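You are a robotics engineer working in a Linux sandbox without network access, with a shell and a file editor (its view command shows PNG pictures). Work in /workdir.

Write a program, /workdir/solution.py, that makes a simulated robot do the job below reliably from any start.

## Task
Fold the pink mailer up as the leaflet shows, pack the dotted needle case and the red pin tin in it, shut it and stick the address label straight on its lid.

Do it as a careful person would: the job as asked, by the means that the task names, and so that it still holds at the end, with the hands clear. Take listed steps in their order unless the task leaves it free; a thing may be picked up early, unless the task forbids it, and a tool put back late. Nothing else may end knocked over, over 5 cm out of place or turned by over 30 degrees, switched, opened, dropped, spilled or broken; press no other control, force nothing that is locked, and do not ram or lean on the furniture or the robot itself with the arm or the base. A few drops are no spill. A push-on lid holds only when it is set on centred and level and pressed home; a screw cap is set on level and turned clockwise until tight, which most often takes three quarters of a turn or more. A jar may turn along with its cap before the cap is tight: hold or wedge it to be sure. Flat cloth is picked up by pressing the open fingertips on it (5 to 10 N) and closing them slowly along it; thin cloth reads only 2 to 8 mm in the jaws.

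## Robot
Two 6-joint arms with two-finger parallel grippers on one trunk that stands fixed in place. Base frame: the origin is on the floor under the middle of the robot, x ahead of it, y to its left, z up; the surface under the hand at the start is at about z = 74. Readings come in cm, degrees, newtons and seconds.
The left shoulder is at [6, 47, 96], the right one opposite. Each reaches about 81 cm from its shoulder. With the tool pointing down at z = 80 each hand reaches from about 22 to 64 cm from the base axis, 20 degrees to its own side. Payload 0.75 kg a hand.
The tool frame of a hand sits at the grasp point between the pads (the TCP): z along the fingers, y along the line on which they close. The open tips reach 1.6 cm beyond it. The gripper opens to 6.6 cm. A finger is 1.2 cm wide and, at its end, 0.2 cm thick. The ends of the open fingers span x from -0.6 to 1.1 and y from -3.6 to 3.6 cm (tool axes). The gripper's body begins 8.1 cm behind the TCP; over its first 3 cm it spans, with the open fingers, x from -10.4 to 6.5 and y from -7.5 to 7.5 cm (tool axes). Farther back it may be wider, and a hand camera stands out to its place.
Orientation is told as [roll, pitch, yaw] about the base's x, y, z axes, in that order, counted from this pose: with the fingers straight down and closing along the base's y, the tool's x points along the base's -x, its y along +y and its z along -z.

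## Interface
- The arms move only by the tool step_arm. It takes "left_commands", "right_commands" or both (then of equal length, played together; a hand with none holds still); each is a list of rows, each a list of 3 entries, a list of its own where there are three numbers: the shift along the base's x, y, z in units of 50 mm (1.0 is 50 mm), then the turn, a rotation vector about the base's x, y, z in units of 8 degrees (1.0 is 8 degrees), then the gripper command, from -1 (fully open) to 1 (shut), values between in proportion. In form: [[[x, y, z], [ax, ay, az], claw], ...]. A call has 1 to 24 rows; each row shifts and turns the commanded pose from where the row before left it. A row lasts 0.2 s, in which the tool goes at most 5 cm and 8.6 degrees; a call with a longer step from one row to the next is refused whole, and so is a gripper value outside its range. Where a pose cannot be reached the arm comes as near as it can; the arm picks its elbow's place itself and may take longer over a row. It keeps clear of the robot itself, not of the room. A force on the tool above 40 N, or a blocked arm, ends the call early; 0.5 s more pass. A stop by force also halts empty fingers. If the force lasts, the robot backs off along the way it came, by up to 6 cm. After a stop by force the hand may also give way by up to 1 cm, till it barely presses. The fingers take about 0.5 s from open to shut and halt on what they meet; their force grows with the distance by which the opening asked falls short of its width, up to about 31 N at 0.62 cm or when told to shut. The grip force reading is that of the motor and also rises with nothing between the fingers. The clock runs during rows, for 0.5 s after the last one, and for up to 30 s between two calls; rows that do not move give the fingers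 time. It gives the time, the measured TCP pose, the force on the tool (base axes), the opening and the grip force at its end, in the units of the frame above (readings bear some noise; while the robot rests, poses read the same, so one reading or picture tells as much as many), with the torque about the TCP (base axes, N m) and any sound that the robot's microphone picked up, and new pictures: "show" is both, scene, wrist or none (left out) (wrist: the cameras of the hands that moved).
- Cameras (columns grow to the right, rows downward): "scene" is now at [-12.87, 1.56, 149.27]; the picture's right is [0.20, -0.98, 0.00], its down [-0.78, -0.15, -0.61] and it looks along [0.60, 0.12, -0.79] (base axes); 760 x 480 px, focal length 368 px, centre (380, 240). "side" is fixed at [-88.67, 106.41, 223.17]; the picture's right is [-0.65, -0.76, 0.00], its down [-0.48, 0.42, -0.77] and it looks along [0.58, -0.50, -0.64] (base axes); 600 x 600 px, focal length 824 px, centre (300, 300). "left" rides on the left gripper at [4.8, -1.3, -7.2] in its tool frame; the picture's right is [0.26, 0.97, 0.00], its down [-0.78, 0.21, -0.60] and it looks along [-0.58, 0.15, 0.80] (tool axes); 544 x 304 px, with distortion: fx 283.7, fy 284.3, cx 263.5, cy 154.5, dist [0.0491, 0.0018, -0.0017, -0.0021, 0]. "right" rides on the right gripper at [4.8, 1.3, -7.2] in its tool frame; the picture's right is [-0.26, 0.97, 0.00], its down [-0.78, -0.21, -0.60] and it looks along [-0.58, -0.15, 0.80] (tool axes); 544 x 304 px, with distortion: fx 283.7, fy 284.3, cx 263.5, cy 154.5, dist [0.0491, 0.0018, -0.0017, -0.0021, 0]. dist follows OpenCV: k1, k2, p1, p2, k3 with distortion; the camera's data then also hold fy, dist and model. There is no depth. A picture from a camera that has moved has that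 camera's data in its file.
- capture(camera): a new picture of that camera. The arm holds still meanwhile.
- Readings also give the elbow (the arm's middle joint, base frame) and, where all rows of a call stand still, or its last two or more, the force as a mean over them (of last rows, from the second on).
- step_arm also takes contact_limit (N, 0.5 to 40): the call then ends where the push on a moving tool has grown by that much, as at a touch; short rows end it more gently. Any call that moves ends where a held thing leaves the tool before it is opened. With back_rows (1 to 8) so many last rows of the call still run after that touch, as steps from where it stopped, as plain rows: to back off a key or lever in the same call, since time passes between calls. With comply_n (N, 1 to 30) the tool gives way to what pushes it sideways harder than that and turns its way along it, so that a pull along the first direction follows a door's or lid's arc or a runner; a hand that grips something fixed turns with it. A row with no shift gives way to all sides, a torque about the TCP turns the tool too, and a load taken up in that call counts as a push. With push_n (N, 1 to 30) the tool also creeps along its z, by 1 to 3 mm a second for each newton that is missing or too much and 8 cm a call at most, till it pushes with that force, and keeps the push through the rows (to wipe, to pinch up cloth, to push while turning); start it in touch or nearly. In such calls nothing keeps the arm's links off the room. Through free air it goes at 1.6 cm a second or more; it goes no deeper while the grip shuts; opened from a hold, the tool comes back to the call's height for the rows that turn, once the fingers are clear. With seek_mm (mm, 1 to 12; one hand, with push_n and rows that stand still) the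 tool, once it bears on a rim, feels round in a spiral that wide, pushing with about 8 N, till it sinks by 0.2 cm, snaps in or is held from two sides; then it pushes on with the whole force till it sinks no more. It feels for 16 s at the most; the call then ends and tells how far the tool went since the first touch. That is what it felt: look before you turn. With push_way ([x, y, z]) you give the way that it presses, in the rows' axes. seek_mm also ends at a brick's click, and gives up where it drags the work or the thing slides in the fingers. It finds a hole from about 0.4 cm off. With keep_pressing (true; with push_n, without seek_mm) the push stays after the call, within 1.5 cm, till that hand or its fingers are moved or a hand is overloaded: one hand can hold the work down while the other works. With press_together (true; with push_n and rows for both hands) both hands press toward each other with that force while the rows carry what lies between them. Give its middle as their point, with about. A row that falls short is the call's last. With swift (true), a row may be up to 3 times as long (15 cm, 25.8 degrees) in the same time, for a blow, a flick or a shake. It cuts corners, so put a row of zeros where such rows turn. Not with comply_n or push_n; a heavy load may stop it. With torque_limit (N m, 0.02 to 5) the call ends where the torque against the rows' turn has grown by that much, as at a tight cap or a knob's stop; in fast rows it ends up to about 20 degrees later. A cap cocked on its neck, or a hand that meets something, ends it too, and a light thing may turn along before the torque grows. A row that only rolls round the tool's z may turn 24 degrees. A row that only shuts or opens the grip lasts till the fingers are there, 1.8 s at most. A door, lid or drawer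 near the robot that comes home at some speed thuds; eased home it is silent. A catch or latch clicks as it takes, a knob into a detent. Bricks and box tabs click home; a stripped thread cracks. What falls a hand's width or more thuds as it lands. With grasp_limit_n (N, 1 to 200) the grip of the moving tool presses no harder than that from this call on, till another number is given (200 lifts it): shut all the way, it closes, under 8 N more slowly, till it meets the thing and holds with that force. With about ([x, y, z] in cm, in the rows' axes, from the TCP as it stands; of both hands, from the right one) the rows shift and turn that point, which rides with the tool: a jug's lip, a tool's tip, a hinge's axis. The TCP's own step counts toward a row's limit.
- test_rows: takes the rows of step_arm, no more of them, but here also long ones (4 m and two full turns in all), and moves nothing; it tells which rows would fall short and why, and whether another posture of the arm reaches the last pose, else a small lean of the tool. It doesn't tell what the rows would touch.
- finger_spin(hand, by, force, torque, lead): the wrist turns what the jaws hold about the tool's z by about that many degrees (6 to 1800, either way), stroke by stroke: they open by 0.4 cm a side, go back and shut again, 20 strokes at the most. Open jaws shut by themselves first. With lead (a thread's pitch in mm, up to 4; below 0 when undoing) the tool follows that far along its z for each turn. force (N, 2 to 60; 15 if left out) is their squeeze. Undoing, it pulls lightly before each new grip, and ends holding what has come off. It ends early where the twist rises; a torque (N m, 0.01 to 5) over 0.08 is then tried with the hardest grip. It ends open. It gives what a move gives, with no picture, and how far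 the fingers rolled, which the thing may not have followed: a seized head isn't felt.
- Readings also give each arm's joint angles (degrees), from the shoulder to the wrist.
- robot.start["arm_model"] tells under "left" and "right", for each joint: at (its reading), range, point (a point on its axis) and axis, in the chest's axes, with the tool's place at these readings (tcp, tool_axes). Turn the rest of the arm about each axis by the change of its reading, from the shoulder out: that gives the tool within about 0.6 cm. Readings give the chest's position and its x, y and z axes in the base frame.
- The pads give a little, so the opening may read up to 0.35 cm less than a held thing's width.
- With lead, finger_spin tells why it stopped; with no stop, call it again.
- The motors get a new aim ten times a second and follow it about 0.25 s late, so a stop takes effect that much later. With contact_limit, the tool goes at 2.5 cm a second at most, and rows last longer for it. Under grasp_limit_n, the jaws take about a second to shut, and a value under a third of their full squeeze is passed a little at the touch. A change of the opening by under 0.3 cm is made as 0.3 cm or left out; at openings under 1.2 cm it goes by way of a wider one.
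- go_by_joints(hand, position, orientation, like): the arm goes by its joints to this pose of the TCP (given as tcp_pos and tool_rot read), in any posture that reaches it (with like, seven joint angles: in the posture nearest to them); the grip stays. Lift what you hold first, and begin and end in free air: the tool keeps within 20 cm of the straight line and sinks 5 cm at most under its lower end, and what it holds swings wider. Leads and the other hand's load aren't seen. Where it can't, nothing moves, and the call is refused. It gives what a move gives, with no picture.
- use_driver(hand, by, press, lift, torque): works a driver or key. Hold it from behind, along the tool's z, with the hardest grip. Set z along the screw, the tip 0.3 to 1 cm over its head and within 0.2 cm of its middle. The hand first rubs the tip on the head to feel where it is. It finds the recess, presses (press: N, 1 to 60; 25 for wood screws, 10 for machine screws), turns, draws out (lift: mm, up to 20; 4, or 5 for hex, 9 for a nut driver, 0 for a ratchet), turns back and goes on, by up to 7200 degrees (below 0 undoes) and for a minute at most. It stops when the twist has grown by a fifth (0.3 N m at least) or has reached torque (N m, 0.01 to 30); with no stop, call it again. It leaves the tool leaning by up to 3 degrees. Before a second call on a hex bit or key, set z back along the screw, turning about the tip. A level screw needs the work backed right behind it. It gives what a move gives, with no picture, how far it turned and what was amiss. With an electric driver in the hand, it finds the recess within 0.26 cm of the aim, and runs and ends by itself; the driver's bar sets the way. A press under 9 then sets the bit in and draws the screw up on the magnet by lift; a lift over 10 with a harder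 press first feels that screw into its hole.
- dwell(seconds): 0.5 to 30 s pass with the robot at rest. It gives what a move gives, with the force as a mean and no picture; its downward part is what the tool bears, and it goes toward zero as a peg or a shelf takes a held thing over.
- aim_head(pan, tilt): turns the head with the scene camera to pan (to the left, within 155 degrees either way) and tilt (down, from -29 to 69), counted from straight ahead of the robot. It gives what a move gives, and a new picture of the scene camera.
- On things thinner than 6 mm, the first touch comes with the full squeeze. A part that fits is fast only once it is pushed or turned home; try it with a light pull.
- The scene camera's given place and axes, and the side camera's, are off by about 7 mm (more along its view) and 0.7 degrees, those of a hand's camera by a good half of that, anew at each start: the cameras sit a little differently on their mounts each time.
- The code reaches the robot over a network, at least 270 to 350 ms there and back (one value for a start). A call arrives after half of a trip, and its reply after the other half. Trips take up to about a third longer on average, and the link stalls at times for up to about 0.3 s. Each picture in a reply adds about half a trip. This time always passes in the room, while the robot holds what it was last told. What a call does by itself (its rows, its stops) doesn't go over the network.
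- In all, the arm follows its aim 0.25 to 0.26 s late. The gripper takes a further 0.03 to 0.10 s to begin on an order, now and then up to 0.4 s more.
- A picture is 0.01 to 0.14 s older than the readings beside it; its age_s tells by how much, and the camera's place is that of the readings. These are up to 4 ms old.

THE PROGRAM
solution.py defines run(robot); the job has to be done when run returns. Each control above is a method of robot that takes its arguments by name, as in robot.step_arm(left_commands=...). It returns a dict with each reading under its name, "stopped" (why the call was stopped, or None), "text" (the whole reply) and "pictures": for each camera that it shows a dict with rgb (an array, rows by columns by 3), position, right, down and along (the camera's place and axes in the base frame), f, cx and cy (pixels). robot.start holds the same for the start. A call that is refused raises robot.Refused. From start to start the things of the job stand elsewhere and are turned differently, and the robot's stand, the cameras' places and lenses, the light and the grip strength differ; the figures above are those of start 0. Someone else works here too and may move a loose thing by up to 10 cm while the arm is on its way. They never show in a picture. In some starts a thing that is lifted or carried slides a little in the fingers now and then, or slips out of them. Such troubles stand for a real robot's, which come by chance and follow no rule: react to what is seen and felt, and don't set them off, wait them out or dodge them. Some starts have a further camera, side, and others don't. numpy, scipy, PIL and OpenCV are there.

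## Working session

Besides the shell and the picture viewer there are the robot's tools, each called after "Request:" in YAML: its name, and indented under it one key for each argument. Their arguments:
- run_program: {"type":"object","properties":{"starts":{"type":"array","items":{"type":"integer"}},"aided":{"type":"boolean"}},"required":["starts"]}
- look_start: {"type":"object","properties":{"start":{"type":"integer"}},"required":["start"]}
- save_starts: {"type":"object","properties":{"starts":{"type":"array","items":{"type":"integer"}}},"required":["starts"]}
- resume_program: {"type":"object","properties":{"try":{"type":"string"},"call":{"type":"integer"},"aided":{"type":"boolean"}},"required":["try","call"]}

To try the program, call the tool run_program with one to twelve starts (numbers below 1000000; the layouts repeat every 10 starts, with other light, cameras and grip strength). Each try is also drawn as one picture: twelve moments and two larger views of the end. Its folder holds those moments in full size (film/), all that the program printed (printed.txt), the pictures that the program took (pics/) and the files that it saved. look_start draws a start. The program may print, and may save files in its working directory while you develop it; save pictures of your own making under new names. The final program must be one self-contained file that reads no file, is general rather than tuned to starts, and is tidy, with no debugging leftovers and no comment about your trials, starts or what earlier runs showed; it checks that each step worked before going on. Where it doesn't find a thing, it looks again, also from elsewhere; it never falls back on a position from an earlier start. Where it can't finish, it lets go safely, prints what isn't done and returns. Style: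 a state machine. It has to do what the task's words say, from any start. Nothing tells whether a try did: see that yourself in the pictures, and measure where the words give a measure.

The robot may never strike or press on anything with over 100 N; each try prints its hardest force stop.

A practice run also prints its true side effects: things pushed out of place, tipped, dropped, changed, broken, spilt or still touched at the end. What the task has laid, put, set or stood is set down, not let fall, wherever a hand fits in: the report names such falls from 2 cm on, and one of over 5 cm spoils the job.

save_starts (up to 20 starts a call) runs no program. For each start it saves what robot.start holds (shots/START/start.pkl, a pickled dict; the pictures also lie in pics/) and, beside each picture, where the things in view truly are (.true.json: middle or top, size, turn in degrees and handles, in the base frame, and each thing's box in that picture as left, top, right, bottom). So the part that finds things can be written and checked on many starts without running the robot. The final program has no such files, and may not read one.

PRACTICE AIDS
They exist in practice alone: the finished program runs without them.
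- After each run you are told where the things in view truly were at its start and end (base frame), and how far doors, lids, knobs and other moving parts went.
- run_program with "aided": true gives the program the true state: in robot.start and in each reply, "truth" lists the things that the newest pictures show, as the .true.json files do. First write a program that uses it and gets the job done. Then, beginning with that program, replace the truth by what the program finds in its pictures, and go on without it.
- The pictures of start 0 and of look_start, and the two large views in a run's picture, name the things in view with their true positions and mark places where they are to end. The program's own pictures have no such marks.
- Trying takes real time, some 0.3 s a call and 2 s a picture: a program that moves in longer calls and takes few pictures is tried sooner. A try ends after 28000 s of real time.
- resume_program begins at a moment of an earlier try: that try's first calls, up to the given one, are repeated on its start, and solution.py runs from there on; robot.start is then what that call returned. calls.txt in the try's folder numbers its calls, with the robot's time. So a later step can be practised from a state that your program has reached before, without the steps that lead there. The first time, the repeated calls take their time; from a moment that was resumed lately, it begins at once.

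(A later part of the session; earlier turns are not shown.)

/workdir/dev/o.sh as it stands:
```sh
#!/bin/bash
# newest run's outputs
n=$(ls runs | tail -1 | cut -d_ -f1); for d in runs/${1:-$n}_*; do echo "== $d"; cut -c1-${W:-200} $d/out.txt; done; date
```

```bash
cd /workdir; dev/o.sh
```

```text
== runs/023_start19
model head 0.9966666666666667 [ 39.54   1.18  75.22 -91.82]
-- -10 14
10 touch uvz [  5.05 -11.07   1.24] F [-1.5 -1.7  0.7] w 6.6 M[40.2, 1.3, 75.0]-92/0 
12 push uvz [ 5.64 -5.16  2.19] F [-1.2 -2.3 -0.3] w 6.6 M[40.2, 1.2, 75.0]-92/0 
13 rise uvz [ 5.53 -5.22  3.57] F [-0.2 -0.6 -1.4] w 6.6 M[40.2, 1.2, 75.0]-92/0 
14 off uvz [ 4.38 -5.16  7.45] F [ 3.2  5.5 -1.4] w 6.6 M[40.2, 1.2, 75.0]-92/0 
-- -10 20
17 touch uvz [  4.94 -11.     1.17] F [-0.5 -0.2  3.6] w 6.58 M[40.2, 1.2, 75.0]-92/0 
19 push uvz [ 6.62 -3.28  1.74] F [ 0.2  0.4 -0.1] w 6.6 M[40.3, 1.2, 75.0]-92/0 
20 rise uvz [ 6.33 -3.94  3.09] F [ 0.   1.  -1.9] w 6.6 M[40.3, 1.2, 75.0]-92/0 
21 off uvz [ 5.35 -4.01  6.51] F [ 2.7  4.4 -1. ] w 6.6 M[40.3, 1.2, 75.0]-92/0 
-- 0 16
24 touch uvz [  5.18 -11.13   0.  ] F [-1.3 -1.   1.7] w 6.6 M[40.3, 1.2, 75.0]-92/0 
26 push uvz [  3.87 -10.63   0.13] F [-19.1  -1.1   0.3] w 6.61 M[40.3, 1.2, 75.0]-92/0 
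27 rise uvz [ 6.34 -5.51  1.81] F [ 1.2  1.  -2.3] w 6.6 M[40.3, 1.2, 75.0]-92/0 
28 off uvz [ 5.9  -6.03  5.48] F [ 3.3  2.7 -1.5] w 6.6 M[40.3, 1.2, 75.0]-92/0 
real 155
== runs/023_start29
model head 0.9966777408637874 [ 39.9    0.72  74.96 -91.24]
-- 7 14
10 touch uvz [  5.24 -11.23  -0.2 ] F [0.4 1.  1.6] w 6.59 M[40.2, 1.2, 75.0]-92/0 
   ! 11 stopped in row 6 (left hand): the force on the tool passed its limit at 43 N (the readings are from after the stop); the commanded pose is now the measured one
12 push uvz [ 6.46 -6.44  0.17] F [-0.8 -0.7  0.1] w 6.6 M[43.8, 1.5, 75.1]-82/0 
13 rise uvz [ 6.31 -6.22  1.65] F [ 1.2  0.3 -2.1] w 6.6 M[43.8, 1.5, 75.0]-82/0 
14 off uvz [ 6.11 -7.04  5.7 ] F [ 2.6  3.1 -0.5] w 6.6 M[43.8, 1.5, 75.0]-82/0 
-- 7 20
17 touch uvz [  5.09 -11.03  -0.21] F [-0.5 -1.5  1.7] w 6.59 M[43.8, 1.5, 75.0]-82/0 
   ! 19 stopped in row 9 (left hand): the force on the tool passed its limit at 41 N (the readings are from after the stop); the commanded pose is now the measured one
19 push uvz [ 5.86 -6.03  0.28] F [ 0.6  0.9 -0.8] w 6.6 M[43.8, 1.5, 75.0]-82/0 
20 rise uvz [ 6.92 -5.45  1.98] F [ 0.7  1.  -2. ] w 6.6 M[43.8, 1.5, 75.0]-82/0 
21 off uvz [ 7.   -6.34  6.19] F [ 2.9  3.4 -1.6] w 6.6 M[43.8, 1.5, 75.0]-82/0 
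-- 0 16
24 touch uvz [  5.05 -11.16   0.05] F [-0.7 -0.7  0.5] w 6.6 M[43.8, 1.5, 75.0]-82/0 
26 push uvz [ 6.02 -6.41  0.07] F [-5.2 -1.6 -0.6] w 6.6 M[43.8, 1.5, 75.0]-82/0 
27 rise uvz [ 6.23 -5.59  1.8 ] F [ 0.8 -0.8 -2.3] w 6.6 M[43.8, 1.5, 75.0]-82/0 
28 off uvz [ 5.77 -6.28  5.45] F [ 2.4  3.5 -1.2] w 6.6 M[43.8, 1.5, 75.0]-82/0 
real 166
== runs/023_start9
model head 0.9966996699669967 [ 39.4    0.18  75.32 -92.08]
-- 0 14
10 touch uvz [  5.32 -11.09  -0.05] F [0.9 0.4 3.7] w 6.61 M[40.2, 1.3, 75.0]-92/0 
   ! 12 stopped in row 9 (left hand): the force on the tool passed its limit at 44 N (the readings are from after the stop); the commanded pose is now the measured one
12 push uvz [ 5.07 -9.24  0.14] F [2.  2.5 0.4] w 6.61 M[40.2, 1.2, 75.0]-92/0 
13 rise uvz [ 6.59 -6.05  1.7 ] F [ 1.9  0.2 -1.9] w 6.61 M[40.2, 1.2, 75.0]-92/0 
14 off uvz [ 6.78 -6.93  5.18] F [ 2.1  3.  -1. ] w 6.61 M[40.2, 1.2, 75.1]-92/0 
-- 0 20
17 touch uvz [  5.11 -11.18  -0.06] F [-0.9 -0.6  0.5] w 6.61 M[40.2, 1.2, 75.0]-92/0 
19 push uvz [  3.7  -10.55   0.07] F [-23.1  -4.8   0.3] w 6.61 M[40.3, 1.2, 75.0]-91/0 
20 rise uvz [  3.74 -10.36   1.06] F [-15.6   0.7  -1.3] w 6.61 M[40.4, 1.3, 75.0]-91/0 FW=11
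21 rise uvz [ 6.46 -5.61  2.24] F [-0.7 -0.5 -2.4] w 6.61 M[40.4, 1.3, 75.0]-91/0 
22 rise uvz [ 5.77 -5.39  4.01] F [-2.1 -3.1  0.3] w 6.61 M[40.4, 1.3, 75.0]-91/0 
23 off uvz [ 5.18 -5.63  7.74] F [ 2.7  4.  -1.3] w 6.61 M[40.4, 1.3, 75.0]-91/0 
-- 8 16
26 touch uvz [  5.12 -11.2   -0.28] F [0.7 0.1 1. ] w 6.59 M[40.4, 1.3, 75.0]-91/0 
28 push uvz [  4.6  -10.51  -0.29] F [-22.9 -15.2   0.8] w 6.61 M[40.4, 1.3, 75.0]-91/0 
29 rise uvz [  4.58 -10.44   0.21] F [-16.   -5.9  -3.9] w 6.61 M[40.4, 1.3, 75.0]-91/0 FW=5
30 off uvz [  3.97 -10.88   4.44] F [ 2.4  4.7 -0.7] w 6.61 M[40.5, 1.3, 75.0]-91/0 
real 170
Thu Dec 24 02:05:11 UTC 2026
```

```bash
cd /workdir; ls; ls dev; wc -l dev/*.py; cat dev/geo.py dev/arm.py
```

```text
dev
pics
runs
shots
solution.py
start0
tmp
arm.py
base.py
build.py
bundle.py
cam.py
dbg.py
e1.py
e10.py
e11.py
e12.py
e13.py
e14.py
e15.py
e16.py
e2.py
e3.py
e4.py
e5.py
e6.py
e7.py
e8.py
e9.py
fake.py
fitoff.py
geo.py
kin.py
lg.py
lib0.py
mk.sh
model.py
mont.py
o.sh
off.py
show.sh
sight.py
starts.json
  220 dev/arm.py
   67 dev/base.py
   15 dev/build.py
   89 dev/bundle.py
   24 dev/cam.py
   31 dev/dbg.py
   26 dev/e1.py
   19 dev/e10.py
   27 dev/e11.py
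   37 dev/e12.py
   27 dev/e13.py
   15 dev/e14.py
   22 dev/e15.py
   44 dev/e16.py
   27 dev/e2.py
   13 dev/e3.py
    8 dev/e4.py
   30 dev/e5.py
   29 dev/e6.py
   29 dev/e7.py
   23 dev/e8.py
   27 dev/e9.py
    2 dev/fake.py
   23 dev/fitoff.py
   76 dev/geo.py
   26 dev/kin.py
    7 dev/lg.py
  104 dev/lib0.py
  126 dev/model.py
   19 dev/mont.py
   24 dev/off.py
  267 dev/sight.py
 1523 total
import re

import cv2
import numpy as np
from scipy import ndimage
from scipy.optimize import least_squares

HANDS = ("left", "right")
X, Y, Z = np.eye(3)
DOWN = np.diag([-1.0, 1.0, -1.0])       # tool axes at roll = pitch = yaw = 0
TIP = np.array([0.3, 0.0, 1.6])         # middle of the fingertips in the tool frame, cm
GAPE = 6.6                              # widest opening of the jaws, cm
OPEN, SHUT = -1.0, 1.0


# ---------------------------------------------------------------- geometry

def vec(*parts):
    return np.array(parts, float)


def unit(v):
    return np.asarray(v, float) / np.linalg.norm(v)


def turn(rotvec):
    """Rotation matrix of a rotation vector in degrees."""
    return cv2.Rodrigues(np.radians(np.asarray(rotvec, float)))[0]


def rotvec(R):
    """Rotation vector, in degrees, of a rotation matrix."""
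    w = vec(R[2, 1] - R[1, 2], R[0, 2] - R[2, 0], R[1, 0] - R[0, 1]) / 2
    s, c = np.linalg.norm(w), (np.trace(R) - 1) / 2
    if s < 1e-6:
        return np.degrees(w if c > 0 else cv2.Rodrigues(R)[0].ravel())
    return np.degrees(w / s * np.arctan2(s, c))


def from_rpy(rpy):
    return turn(Z * rpy[2]) @ turn(Y * rpy[1]) @ turn(X * rpy[0]) @ DOWN


def to_rpy(R):
    M = R @ DOWN.T
    return np.degrees([np.arctan2(M[2, 1], M[2, 2]), -np.arcsin(M[2, 0]), np.arctan2(M[1, 0], M[0, 0])])


def aim(z, x):
    """Tool axes with the fingers along z and the hand camera on the side of x."""
    z = unit(z)
    x = unit(x - z * (x @ z))
    return np.column_stack([x, np.cross(z, x), z])


def orthonormal(M):
    U, _, Vt = np.linalg.svd(np.asarray(M, float))
    return U @ Vt


def wrap(angle):
    return (angle + 180) % 360 - 180


def sin(angle):
    return np.sin(np.radians(angle))


def cos(angle):
    return np.cos(np.radians(angle))


def jaws(width):
    """Gripper command for an opening in cm."""
    return float(np.clip(1 - 2 * width / GAPE, -1, 1))


# -------------------------------------------------------------------- arms

JOINTS = [0, 1, 3, 4, 5, 6]                             # the joints that move
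PLAY = vec(0.14, 0.78, 0.43, 0.2, 0.2, 0.16)            # lag by friction, degrees
STIFFNESS = vec(1.2, 4.6, 4.0, 0.8, 1.5, 0.2)           # N m per degree


class Arm:
    """One arm: its kinematics, its last reading and what it has been told.

    Poses are those of the point between the fingertips. The joints truly
    stand at their readings plus `offset`, which the hand camera measures.
    """

    def __init__(self, name, start):
        model, chest = start["arm_model"][name], vec(*start["chest position"])
        self.name = name
        self.side = 1 if name == "left" else -1
        self.zero = np.array(model["at"])[JOINTS]
        self.limits = np.array(model["range"])[JOINTS]
        self.points = np.array(model["point"])[JOINTS] + chest
        self.axes = np.array([unit(a) for a in np.array(model["axis"])[JOINTS]])
        self.home_R = orthonormal(np.array(model["tool_axes"]).T)
        self.home_tip = model["tcp"] + chest + self.home_R @ TIP
        self.offset = np.zeros(6)
        self.read(start)
        self.grip = jaws(self.width)
        self.goal, self.told, self.lead = self.q.copy(), self.q.copy(), np.zeros(6)
        self.trust = 0.0

    def forward(self, q):
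        """Fingertip place, tool axes and Jacobian (per degree) at these angles."""
        R, t, points, axes = np.eye(3), np.zeros(3), [], []
        for point, axis, angle in zip(self.points, self.axes, q - self.zero):
            points.append(R @ point + t)
            axes.append(R @ axis)
            Q = turn(axis * angle)
            t, R = t + R @ (point - Q @ point), R @ Q
        tip, axes = R @ self.home_tip + t, np.array(axes)
        return tip, R @ self.home_R, np.vstack([np.radians(np.cross(axes, tip - points).T), axes.T])

    def inverse(self, tip, R, q):
        """Angles near q for a pose, and by how much they miss it."""
        for _ in range(40):
            at, axes, J = self.forward(q)
            miss = np.r_[tip - at, rotvec(R @ axes.T)]
            if np.abs(miss).max() < 3e-3:
                break
            step = np.linalg.solve(J.T @ J + 1e-4 * np.eye(6), J.T @ miss)
            q = np.clip(q + step * min(1, 15 / np.abs(step).max()), *self.limits.T)
        return q, np.abs(miss).max()

    def read(self, reply):
        R = from_rpy(reply[self.name + "_tool_rot"])
        tip = reply[self.name + "_tcp_pos"] + R @ TIP
        self.q = self.inverse(tip, R, np.array(reply[self.name + "_joint angles"])[JOINTS])[0]
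        self.force = vec(*reply[self.name + "_force"])
        self.width = reply[self.name + "_gripper_width"]

    def pose(self, q=None):
        return self.forward((self.q if q is None else q) + self.offset)[:2]

    @property
    def tip(self):
        return self.pose()[0]

    @property
    def aimed(self):
        return self.pose(self.goal)

    def solve(self, tip, R, near):
        q, miss = self.inverse(tip, R, near + self.offset)
        return q - self.offset, miss

    def posture(self, tip, R):
        """Angles for a pose with the elbow up and the wrist least twisted, and their miss."""
        waist = self.side * np.degrees(np.arctan2(self.points[0][1] - tip[1], tip[0] - self.points[0][0]))
        found = [self.solve(tip, R, vec(waist, 35, 80, 0, 70, roll)) for roll in (-110, 0, 110)]
        return min(found, key=lambda option: option[1] + 1e-4 * np.abs(option[0][3:]).sum())

    def swing_to(self, tip, R):
        """Waypoints on a straight line to a pose, the wrist turning the way that its joints allow."""
        start, q = self.aimed[0], self.posture(tip, R)[0]
        parts = int(np.ceil(np.abs(q - self.goal).max() / 30 + 1e-6))
        return [Way(start + (tip - start) * k / parts, self.pose(self.goal + (q - self.goal) * k / parts)[1])
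                for k in range(1, parts + 1)]

    def tcp(self, q):
        tip, R, _ = self.forward(q)
        return tip - R @ TIP, R

    def bracing(self, q, push):
        """Joint offsets with which the tool exerts this force."""
        torque = np.degrees(self.forward(q)[2][:3].T @ push) / 100
        return torque / STIFFNESS, np.clip(torque / 0.3, -1, 1) * PLAY


class Way:
    """A waypoint; what is left out stays. `push` is a force to exert there."""

    def __init__(self, tip=None, R=None, grip=None, push=None, rows=1):
        self.tip, self.R, self.grip, self.push, self.rows = tip, R, grip, push, rows


class Body:
    """Plays waypoints on both arms, leading each joint by its friction lag."""

    def __init__(self, robot):
        self.robot = robot
        self.left, self.right = self.arms = [Arm(name, robot.start) for name in HANDS]
        self.reply = robot.start

    def other(self, arm):
        return self.right if arm is self.left else self.left

    def note(self, reply):
        self.reply = reply
        for arm in self.arms:
            arm.read(reply)
        return reply

    @staticmethod
    def spread(paths, step, swing):
        """Cuts lists of waypoints into rows that run together."""
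        rows = {arm: [] for arm in paths}
        last = {arm: (*arm.aimed, arm.grip, np.zeros(3)) for arm in paths}
        longest = max(len(ways) for ways in paths.values())
        for ways in zip(*(ways + [Way()] * (longest - len(ways)) for ways in paths.values())):
            legs, count = {}, 1
            for arm, way in zip(paths, ways):
                tip, R, grip, push = last[arm]
                last[arm] = (tip if way.tip is None else way.tip, R if way.R is None else way.R,
                             grip if way.grip is None else way.grip, np.zeros(3) if way.push is None else way.push)
                legs[arm] = tip, last[arm][0] - tip, R, rotvec(last[arm][1] @ R.T)
                count = max(count, way.rows, np.linalg.norm(legs[arm][1]) / step, np.linalg.norm(legs[arm][3]) / swing)
            count = int(np.ceil(count - 0.01))
            for arm, (tip, shift, R, twist) in legs.items():
                rows[arm] += [(tip + shift * k / count, turn(twist * k / count) @ R, *last[arm][2:])
                              for k in range(1, count + 1)]
        return rows

    def move(self, paths, step=3.0, swing=6.0, free=True, **options):
        """Runs {arm: [Way, ...]}; False where the robot stopped short."""
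        plans = {}
        for arm, rows in self.spread(paths, step, swing).items():
            goal, lead, plans[arm] = arm.goal, arm.lead, []
            for tip, R, grip, push in rows:
                q = arm.solve(tip, R, goal)[0]
                goal, lead = q, np.clip(lead + 20 * (q - goal), -PLAY, PLAY)
                spring, friction = arm.bracing(q, push) if push.any() else (0, 0)
                plans[arm].append((goal, lead, goal + spring + np.clip(lead + friction, -PLAY, PLAY), grip))
        plans = self.limit_steps(plans)
        count = len(next(iter(plans.values())))
        for first in range(0, count, 24):
            if not self.send({arm: plan[first:first + 24] for arm, plan in plans.items()}, options):
                return False
        for arm in paths if free else ():
            arm.told = arm.told + (1 - arm.trust) * (arm.q - arm.goal)
            arm.trust = 0.6
        return True

    @staticmethod
    def limit_steps(plans):
        """Splits rows that the leads have made longer than a row may be."""
        split = {arm: [] for arm in plans}
        for entries in zip(*plans.values()):
            before = {arm: split[arm][-1][2] if split[arm] else arm.told for arm in plans}
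            parts = 1
            for arm, entry in zip(plans, entries):
                (p0, R0), (p1, R1) = arm.tcp(before[arm]), arm.tcp(entry[2])
                parts = max(parts, np.linalg.norm(p1 - p0) / 4.7, np.linalg.norm(rotvec(R1 @ R0.T)) / 8.2)
            parts = int(np.ceil(parts))
            for arm, (goal, lead, told, grip) in zip(plans, entries):
                split[arm] += [(goal, lead, before[arm] + (told - before[arm]) * k / parts, grip)
                               for k in range(1, parts + 1)]
        return split

    def send(self, plans, options):
        commands, poses = {}, {}
        for arm, plan in plans.items():
            poses[arm] = [arm.tcp(q) for q in [arm.told] + [entry[2] for entry in plan]]
            commands[arm.name + "_commands"] = [
                [((p1 - p0) / 5).tolist(), (rotvec(R1 @ R0.T) / 8).tolist(), float(entry[3])]
                for (p0, R0), (p1, R1), entry in zip(poses[arm], poses[arm][1:], plan)]
        reply = self.note(self.robot.step_arm(**commands, **options))
        short = reply["stopped"] or "out of reach" in reply["text"]
        row = re.search(r"in row (\d+).*row's line", reply["stopped"] or "")
        for arm, plan in plans.items():
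            k = min(int(row.group(1)), len(plan)) if row else len(plan)
            arm.goal, arm.lead, arm.told, arm.grip = plan[k - 1]
            if row:
                (p0, _), (p1, R) = poses[arm][k - 1:k + 1]
                way = (p1 - p0) / max(np.linalg.norm(p1 - p0), 1e-6)
                p1 = p1 + way * ((arm.tcp(arm.q)[0] - p1) @ way)
                arm.told = arm.inverse(p1 + R @ TIP, R, arm.q)[0]
            elif short:
                arm.told = arm.q.copy()
            if short:
                arm.goal, arm.lead = arm.q.copy(), np.clip(arm.told - arm.q, -PLAY, PLAY)
            if short or "push_n" in options:
                arm.trust = 0.0
        for arm in self.arms if short else ():
            if arm not in plans:
                arm.goal, arm.told, arm.lead = arm.q.copy(), arm.q.copy(), np.zeros(6)
        return not short

    def grip(self, arm, grip, limit=None):
        """Works the jaws alone and waits for them."""
        options = {} if limit is None else {"grasp_limit_n": limit}
        arm.grip = grip
        self.note(self.robot.step_arm(**{arm.name + "_commands": [[[0, 0, 0], [0, 0, 0], grip]]}, **options))

    def go(self, arm, *ways, **options):
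        return self.move({arm: list(ways)}, **options)

    def touch(self, arm, shift, limit=4.0):
        """Moves slowly until the hand meets something; True if it did."""
        return not self.go(arm, Way(arm.aimed[0] + shift), step=0.3, free=False, contact_limit=limit)
```

```bash
cd /workdir; cat dev/model.py dev/sight.py
```

```text
# ------------------------------------------------------------------ mailer
# Card coordinates, cm: u along the base's long side, v towards the lid.

SKIN = 0.14                             # half the card's thickness
HALF_U, HALF_V = 8.3, 5.15              # the base, from its middle to the creases
WALL, EAR_U, EAR, LID, TUCK = 5.46, 7.95, 4.72, 9.88, 4.82
RIM_U, INNER_U, FLAP_U, WING_U, WING = 13.85, 14.52, 19.69, 7.25, 4.49


def blank_panels():
    """name: (parent, a point of the crease, the way out from it, outline)."""
    def whole(half):
        return half + [(-u, v) for u, v in half[::-1]]

    def strip(u0, v0, u1, v1):
        return [(u0, -v0), (u1, -v1), (u1, v1), (u0, v0)]

    panels = {
        "base": (None, (0, 0), (0, 1), whole([(8.3, -5.15), (8.3, 5.15)])),
        "front": ("base", (0, -5.15), (0, -1), whole([(7.95, -5.15), (7.95, -10.6), (1.15, -10.6), (0.6, -9.65)])),
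        "back": ("base", (0, 5.15), (0, 1), whole([(7.95, 5.15), (7.95, 10.62)])),
        "lid": ("back", (0, 10.62), (0, 1), whole([(7.25, 10.62), (7.25, 20.5)])),
        "tuck": ("lid", (0, 20.5), (0, 1), whole([(6.72, 20.5), (6.7, 23.58), (6.03, 24.75), (4.9, 25.32)])),
    }
    ear = [(7.95, 5.42), (12.67, 5.42), (12.68, 8.8), (10.17, 10.27), (7.95, 10.4)]
    wing = [(7.25, 10.75), (9.03, 11.47), (10.52, 13.04), (11.73, 15.0), (11.74, 18.27), (7.25, 19.85)]
    for s in (1, -1):
        for kind, parent, u, outline in (
                ("outer", "base", HALF_U, strip(HALF_U, 5.3, RIM_U, 5.3)),
                ("rim", ("outer", s), RIM_U, strip(RIM_U, 4.9, INNER_U, 4.87)),
                ("inner", ("rim", s), INNER_U, strip(INNER_U, 4.87, FLAP_U, 4.58)),
                ("front ear", "front", EAR_U, [(u, -v) for u, v in ear]),
                ("back ear", "back", EAR_U, ear),
                ("wing", "lid", WING_U, wing)):
            panels[kind, s] = (parent, (s * u, 0), (s, 0), [(s * a, b) for a, b in outline])
    return panels


PANELS = blank_panels()
NAMES = list(PANELS)
CREASES = NAMES[1:]


def inside_outline(outline, point):
    return cv2.pointPolygonTest(np.float32(outline), (float(point[0]), float(point[1])), False) > 0


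def edge_samples():
    """Points along all panel edges: panel, place, outward normal, and if it is a cut."""
    rows = []
    for k, name in enumerate(NAMES):
        outline = np.array(PANELS[name][3], float)
        kin = [p[3] for other, p in PANELS.items() if name == p[0] or other == PANELS[name][0]]
        for a, b in zip(outline, np.roll(outline, -1, axis=0)):
            length = np.linalg.norm(b - a)
            normal = vec(b[1] - a[1], a[0] - b[0]) / length
            normal *= -1 if inside_outline(outline, (a + b) / 2 + 0.05 * normal) else 1
            for along in np.linspace(0.3, length - 0.3, int(length / 0.45)) if length > 1 else ():
                point = a + (b - a) * along / length
                rows.append((k, *point, 0, *normal, 0, not any(inside_outline(o, point + 0.05 * normal) for o in kin)))
    rows = np.array(rows, float)
    return rows[:, 0].astype(int), rows[:, 1:4], rows[:, 4:7], rows[:, 7] > 0


def panel_chart():
    """Which panel lies at each point of the flat blank, 20 cells to the cm."""
    chart = np.full((760, 840), -1, np.int16)
    for k, name in enumerate(NAMES):
        cv2.fillPoly(chart, [np.round((np.array(PANELS[name][3]) + (21, 12)) * 20).astype(np.int32)], k)
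    return chart


EDGE_PANEL, EDGE_POINT, EDGE_NORMAL, EDGE_CUT = edge_samples()
CHART = panel_chart()


class Mailer:
    """The mailer in one shape: place and yaw of its base, and its crease angles."""

    def __init__(self, place, yaw, angles):
        self.place, self.yaw, self.angle = np.array(place, float), float(yaw), dict(zip(CREASES, angles))
        self.R = turn(Z * yaw)
        self.u, self.v = self.R[:, 0], self.R[:, 1]
        self.frames, self.hinges, self.chains = {"base": (self.R, self.place)}, {}, {"base": []}
        for name in CREASES:
            parent, point, out, _ = PANELS[name]
            (R, t), point, axis = self.frames[parent], vec(*point, 0), np.cross(vec(*out, 0), Z)
            Q = turn(axis * self.angle[name])
            self.frames[name] = R @ Q, t + R @ (point - Q @ point)
            self.hinges[name] = R @ point + t, R @ axis
            self.chains[name] = self.chains[parent] + [name]

    def bent(self, angles):
        return Mailer(self.place, self.yaw, [angles.get(name, self.angle[name]) for name in CREASES])

    def at(self, u, v, z=0.0, panel="base"):
        """Where a point given in card coordinates is."""
        R, t = self.frames[panel]
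        return R @ vec(u, v, z) + t

    def way(self, u, v, z):
        """A direction given in the base's axes."""
        return self.R @ vec(u, v, z)

    def local(self, point):
        return (point - self.place) @ self.R

    def edges(self):
        """Edge samples in the room: place, outward normal, normal of the face."""
        R = np.array([self.frames[name][0] for name in NAMES])[EDGE_PANEL]
        t = np.array([self.frames[name][1] for name in NAMES])[EDGE_PANEL]
        return np.einsum("nij,nj->ni", R, EDGE_POINT) + t, np.einsum("nij,nj->ni", R, EDGE_NORMAL), R[:, :, 2]

    def cast(self, origin, rays):
        """How far along each ray the first panel lies (inf for none), and which it is."""
        depth, panel = np.full(rays.shape[:-1], np.inf), np.full(rays.shape[:-1], -1)
        for k, name in enumerate(NAMES):
            R, t = self.frames[name]
            start, way = (origin - t) @ R, rays @ R
            far = (np.copysign(SKIN, start[2]) - start[2]) / np.where(np.abs(way[..., 2]) < 1e-6, 1e-6, way[..., 2])
            column = np.clip((start[0] + far * way[..., 0] + 21) * 20 + 0.5, 0, 839).astype(int)
            row = np.clip((start[1] + far * way[..., 1] + 12) * 20 + 0.5, 0, 759).astype(int)
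            hit = (CHART[row, column] == k) & (far > 0) & (far < depth)
            depth[hit], panel[hit] = far[hit], k
        return depth, panel

# ------------------------------------------------------------------- sight

# What the open fingers cover in the left hand's picture; the right is its mirror image.
FINGER_MASK = ([(-20, 50), (186, 52), (186, 112), (82, 310), (-20, 310)],
               [(334, 142), (352, 96), (550, 190), (550, 310), (366, 310)])

# Parts of the state that the pictures correct.
JOINT = {"left": np.arange(0, 6), "right": np.arange(12, 18)}
MOUNT = {"left": np.arange(6, 12), "right": np.arange(18, 24), "scene": np.arange(24, 30)}
POSE, SHAKE = np.arange(30, 34), np.arange(34, 40)
CREASE = {name: 40 + k for k, name in enumerate(CREASES)}


def pinkness(rgb):
    """High on pink card; about zero on grey, white, wood and strong red."""
    r, g, b = cv2.GaussianBlur(np.float32(rgb), (0, 0), 0.9).transpose(2, 0, 1)
    return np.clip(r - g - 1.5 * np.clip(g - b - 0.06 * r, 0, None) - 4 * np.clip(0.52 * r - g, 0, None), 0, None)


def lookup(image, pixels):
    flat = np.float32(pixels).reshape(-1, 2)
    return ndimage.map_coordinates(image, flat.T[::-1], order=1, mode="nearest").reshape(pixels.shape[:-1])


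class View:
    """A picture, with the camera's pose as read and as corrected."""

    def __init__(self, name, picture, arm=None):
        self.name, self.arm, self.rgb = name, arm, np.asarray(picture["rgb"])
        self.focal = vec(picture["f"], picture.get("fy", picture["f"]))
        self.middle = vec(picture["cx"], picture["cy"])
        self.dist = np.array(picture.get("dist", np.zeros(5)), float)
        self.size = vec(*self.rgb.shape[1::-1])
        self.place = vec(*picture["position"])
        self.R = orthonormal([picture["right"], picture["down"], picture["along"]]).T
        self.q = None if arm is None else arm.q.copy()
        tip, R = (np.zeros(3), np.eye(3)) if arm is None else arm.forward(self.q)[:2]
        self.mount = (self.place - tip) @ R, R.T @ self.R
        self.clear = np.zeros(self.rgb.shape[:2], np.float32)
        self.clear[3:-3, 3:-3] = 1
        for outline in FINGER_MASK if arm else ():
            mirrored = [(x if arm.side > 0 else 530 - x, y) for x, y in outline]
            cv2.fillPoly(self.clear, [np.int32([(-50 if x < 0 else 600 if x > 530 else x, y) for x, y in mirrored])], 0)
        pink = pinkness(self.rgb)
        strong = pink[pink > 24]
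        self.pink = np.clip(pink / (np.median(strong) if strong.size > 500 else 50), 0, 1.3)

    def correct(self, state):
        """Puts the camera where the state says that it truly was."""
        if self.arm is None:
            self.tip, self.tool = np.zeros(3), np.eye(3)
        else:
            self.tip, self.tool, self.jacobian = self.arm.forward(self.q + state[JOINT[self.name]])
        error = state[MOUNT[self.name]] + state[SHAKE]
        self.place = self.tip + self.tool @ (self.mount[0] + error[:3])
        self.R = self.tool @ turn(error[3:]) @ self.mount[1]

    def project(self, points):
        seen = (points - self.place) @ self.R
        x, y = np.moveaxis(seen[..., :2] / np.maximum(seen[..., 2:], 1e-2), -1, 0)
        k1, k2, p1, p2, _ = self.dist
        r2 = np.minimum(x * x + y * y, 4)
        k = 1 + r2 * (k1 + r2 * k2)
        return np.stack([x * k + 2 * p1 * x * y + p2 * (r2 + 2 * x * x),
                         y * k + 2 * p2 * x * y + p1 * (r2 + 2 * y * y)], -1) * self.focal + self.middle

    def rays(self, pixels):
        plain = (np.asarray(pixels, float) - self.middle) / self.focal
        plain = cv2.undistortPoints(plain.reshape(-1, 1, 2), np.eye(3), self.dist).reshape(plain.shape)
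        rays = np.concatenate([plain, np.ones_like(plain[..., :1])], -1) @ self.R.T
        return rays / np.linalg.norm(rays, axis=-1, keepdims=True)

    def on_plane(self, pixels, height):
        rays = self.rays(pixels)
        return self.place + rays * (height - self.place[2]) / np.minimum(rays[..., 2:], -1e-3)

    def outline(self, box, panels=None):
        """The mailer's edges that should show: samples, places, pixels and normals in the picture."""
        points, out, face = box.edges()
        index = np.arange(len(points)) if panels is None else np.flatnonzero(np.isin(EDGE_PANEL, panels))
        points, out, face = points[index], out[index], face[index]
        sight = points - self.place
        sight /= np.linalg.norm(sight, axis=1, keepdims=True)
        facing = (face * sight).sum(1)
        points = points - SKIN * np.sign(facing)[:, None] * face + 0.1 * ~EDGE_CUT[index, None] * out
        pixels = self.project(points)
        along = self.project(points + 0.05 * np.cross(face, out)) - pixels
        normals = along[:, ::-1] * (1, -1) / (np.linalg.norm(along, axis=1, keepdims=True) + 1e-9)
        normals *= np.sign(((self.project(points + 0.05 * out) - pixels) * normals).sum(1))[:, None]
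        good = (lookup(self.clear, pixels) > 0.9) & (np.abs(facing) > 0.2) & ((points - self.place) @ self.R[:, 2] > 4)
        if not good.any():
            return index[good], points[good], pixels[good], normals[good]
        index, points, pixels, normals, out, sight = (a[good] for a in (index, points, pixels, normals, out, sight))
        _, panel = box.cast(self.place, self.rays(pixels + np.multiply.outer([-2.5, 3], normals)))
        band = EDGE_CUT[index] & ((out * sight).sum(1) < -0.3) & (self.arm is not None)
        good = (panel[0] == EDGE_PANEL[index]) & ((panel[1] < 0) | band)
        return index[good], points[good], pixels[good], normals[good]

    def steps(self, pixels, normals, shifts):
        """By how much the pink falls off across each edge, at these shifts along its normal."""
        at = pixels[:, None] + normals[:, None] * np.asarray(shifts, float)[:, None]
        before, after = (lookup(self.pink, at + normals[:, None] * d) for d in (-1.25, 1.25))
        return (before - after) * (before > 0.3) * (lookup(self.clear, at) > 0.9)

    def agreement(self, box, panels=None):
        """Of the edges that should show: how many do, and how many there are."""
        _, _, pixels, normals = self.outline(box, panels)
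        return int((self.steps(pixels, normals, (-2, -1, 0, 1, 2)).max(1) > 0.15).sum()), len(pixels)

    def silhouette(self, box, cell):
        image = np.zeros(np.ceil(self.size[::-1] / cell).astype(int), np.float32)
        for name, (_, _, _, outline) in PANELS.items():
            corners = np.array([box.at(u, v, 0, name) for u, v in outline])
            rim = np.concatenate([np.linspace(a, b, 5) for a, b in zip(corners, np.roll(corners, -1, axis=0))])
            pixels = np.clip((self.project(rim) + 0.5) / cell - 0.5, -2000, 2000)
            cv2.fillPoly(image, [np.int32(pixels * 8)], 1, shift=3)
        return image

    def match(self, box, reach, cell):
        """The shift in pixels, up to reach, at which the mailer covers the pink best, and its score."""
        shape = self.silhouette(box, cell)
        ring = cv2.dilate(shape, np.ones((9, 9))) - shape
        seen = cv2.resize((2 * np.clip(2 * self.pink - 0.4, 0, 1) - 1) * self.clear, shape.shape[::-1],
                          interpolation=cv2.INTER_AREA)
        pad = int(reach / cell)
        score = cv2.matchTemplate(np.pad(seen, pad), shape - ring, cv2.TM_CCORR) / max((shape + ring).sum(), 1)
        row, column = np.unravel_index(score.argmax(), score.shape)
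        return vec(column - pad, row - pad) * cell, float(score.max())


class Belief:
    """Kalman filter over the arms' and cameras' errors and the mailer's pose and creases."""

    def __init__(self, arms):
        self.arms = arms
        self.state = np.zeros(40 + len(CREASES))
        self.state[POSE] = 36, 0, 75, -90
        sigma = np.full(len(self.state), 0.3)
        for hand in HANDS:
            sigma[JOINT[hand]], sigma[MOUNT[hand]] = (1, 1, 1, 2.5, 2.5, 2.5), (0.4, 0.3, 0.4, 0.4, 0.4, 0.4)
        sigma[MOUNT["scene"]], sigma[POSE] = (0.7, 0.7, 0.9, 0.6, 0.6, 0.6), (3, 3, 0.5, 5)
        self.cover = np.diag(sigma ** 2)

    @staticmethod
    def shape(state):
        return Mailer(state[POSE[:3]], state[POSE[3]], state[40:])

    @property
    def box(self):
        return self.shape(self.state)

    def assume(self, index, value, sigma):
        self.state[index] = value
        self.cover[index, :] = self.cover[:, index] = 0
        self.cover[index, index] = np.square(sigma)

    def loosen(self, shift, twist):
        """The mailer may have moved by about this much."""
        self.cover[POSE, POSE] += np.square([shift, shift, 0, twist])

    def sigma(self, name):
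        return float(np.sqrt(self.cover[CREASE[name], CREASE[name]]))

    @staticmethod
    def slopes(view, box, index, points, normals):
        """How far each part of the state moves each edge in the picture."""
        pixels = view.project(points)
        slope = np.stack([((view.project(points + 0.01 * e) - pixels) * normals).sum(1) for e in np.eye(3)], 1) / 0.01
        H = np.zeros((len(points), 40 + len(CREASES)))

        def torque(about):
            return np.radians(np.cross(points - about, slope))

        H[:, MOUNT[view.name]] = H[:, SHAKE] = -np.hstack([slope @ view.tool, torque(view.place) @ view.tool])
        if view.arm is not None:
            H[:, JOINT[view.name]] = -np.hstack([slope, torque(view.tip)]) @ view.jacobian
        H[:, POSE] = np.column_stack([slope, torque(box.place) @ Z])
        for name, (point, axis) in box.hinges.items():
            carried = np.array([name in box.chains[other] for other in NAMES])[EDGE_PANEL[index]]
            H[:, CREASE[name]] = carried * (torque(point) @ axis)
        return H

    def fit(self, view, state, reaches):
        """Pulls the state onto the edges in a picture; gives it with its covariance."""
        prior = np.linalg.inv(self.cover)
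        total = prior
        for reach in reaches:
            view.correct(state)
            box = self.shape(state)
            index, points, pixels, normals = view.outline(box)
            shifts = np.arange(-reach, reach + 0.1, 0.5)
            steps = view.steps(pixels, normals, shifts)
            peak = (steps >= np.roll(steps, 1, 1)) & (steps > np.roll(steps, -1, 1)) & (steps > 0.13)
            peak[:, [0, -1]] = False
            found = peak.any(1)
            if found.sum() < 12:
                break
            best = (peak * np.minimum(steps, 0.45) / (1 + (shifts / reach) ** 2)).argmax(1)[found]
            a, b, c = (steps[found][np.arange(len(best)), best + d] for d in (-1, 0, 1))
            miss = shifts[best] + 0.25 * (a - c) / (a - 2 * b + c - 1e-9)
            H = self.slopes(view, box, index[found], points[found], normals[found])
            step = np.zeros(len(state))
            for width in (reach, reach / 2, reach / 3, reach / 4):
                weight = 1 / (1 + ((miss - H @ step) / max(width, 1)) ** 2) ** 2 / (1 + reach / 4) ** 2
                total = prior + H.T @ (weight[:, None] * H)
                step = np.linalg.solve(total, H.T @ (weight * miss) + prior @ (self.state - state))
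            state = state + step
        view.correct(state)
        return state, np.linalg.inv(total)

    def shifted(self, view, state, shift):
        """The likeliest state in which the mailer appears shifted by so many pixels."""
        box = self.shape(state)
        index, points, _, _ = view.outline(box)
        if len(index) < 12:
            return state
        H = np.array([self.slopes(view, box, index, points, np.tile(e, (len(index), 1))).mean(0) for e in np.eye(2)])
        return state + self.cover @ H.T @ np.linalg.solve(H @ self.cover @ H.T + 4 * np.eye(2), shift)

    def sweep(self, view, state, name):
        """The angle of one crease at which its panels fit the picture best."""
        box = self.shape(state)
        panels = [k for k, other in enumerate(NAMES) if name in box.chains[other]]
        expected, sigma = self.state[CREASE[name]], self.sigma(name)

        def score(angle):
            _, _, pixels, normals = view.outline(box.bent({name: angle}), panels)
            strength = np.clip(view.steps(pixels, normals, (-2, 0, 2)).max(1), 0, 0.3) / 0.3
            return (strength - 0.35).sum() - ((angle - expected) / sigma) ** 2

        return max(np.arange(max(expected - 3 * sigma, -6), min(expected + 3 * sigma, 175), 2.0), key=score)

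    def observe(self, view, reach=0):
        """Takes in a picture of the mailer; gives the share of its edges that agree."""
        self.assume(SHAKE, 0, (0.06, 0.06, 0.06, 0.1, 0.1, 0.1) if view.arm else 0.02)
        state = self.state.copy()
        view.correct(state)
        if reach:
            state = self.shifted(view, state, view.match(self.shape(state), reach, 4 if view.arm else 2)[0])
            state, _ = self.fit(view, state, (20, 14, 10, 7) if view.arm else (8, 6))
        for name in CREASES:
            if self.sigma(name) > 4:
                state[CREASE[name]] = self.sweep(view, state, name)
        state, cover = self.fit(view, state, (7, 5, 4, 3, 3) if view.arm else (4, 3, 2, 2))
        agree, count = view.agreement(self.shape(state))
        share = agree / max(count, 40)
        if share > 0.55:
            self.state, self.cover = state, cover
            for arm in self.arms:
                arm.offset = state[JOINT[arm.name]]
        return share

    def search(self, view):
        """Finds the mailer, in the shape that it is taken to have, anywhere in the head's picture."""
        view.correct(self.state)
        state = self.state.copy()
        for span, step in ((180, 10), (9, 3)):
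            tries = []
            for yaw in state[POSE[3]] + np.arange(-span, span, step):
                box = Mailer(state[POSE[:3]], yaw, state[40:])
                shift, score = view.match(box, 120, 2)
                tries.append((score, yaw, *view.on_plane(view.project(box.place) + shift, box.place[2])[:2]))
            _, yaw, x, y = max(tries)
            state[POSE[[0, 1, 3]]] = x, y, wrap(yaw)
        self.assume(POSE[[0, 1, 3]], state[POSE[[0, 1, 3]]], (2, 2, 5))
        return self.observe(view, 12)
```

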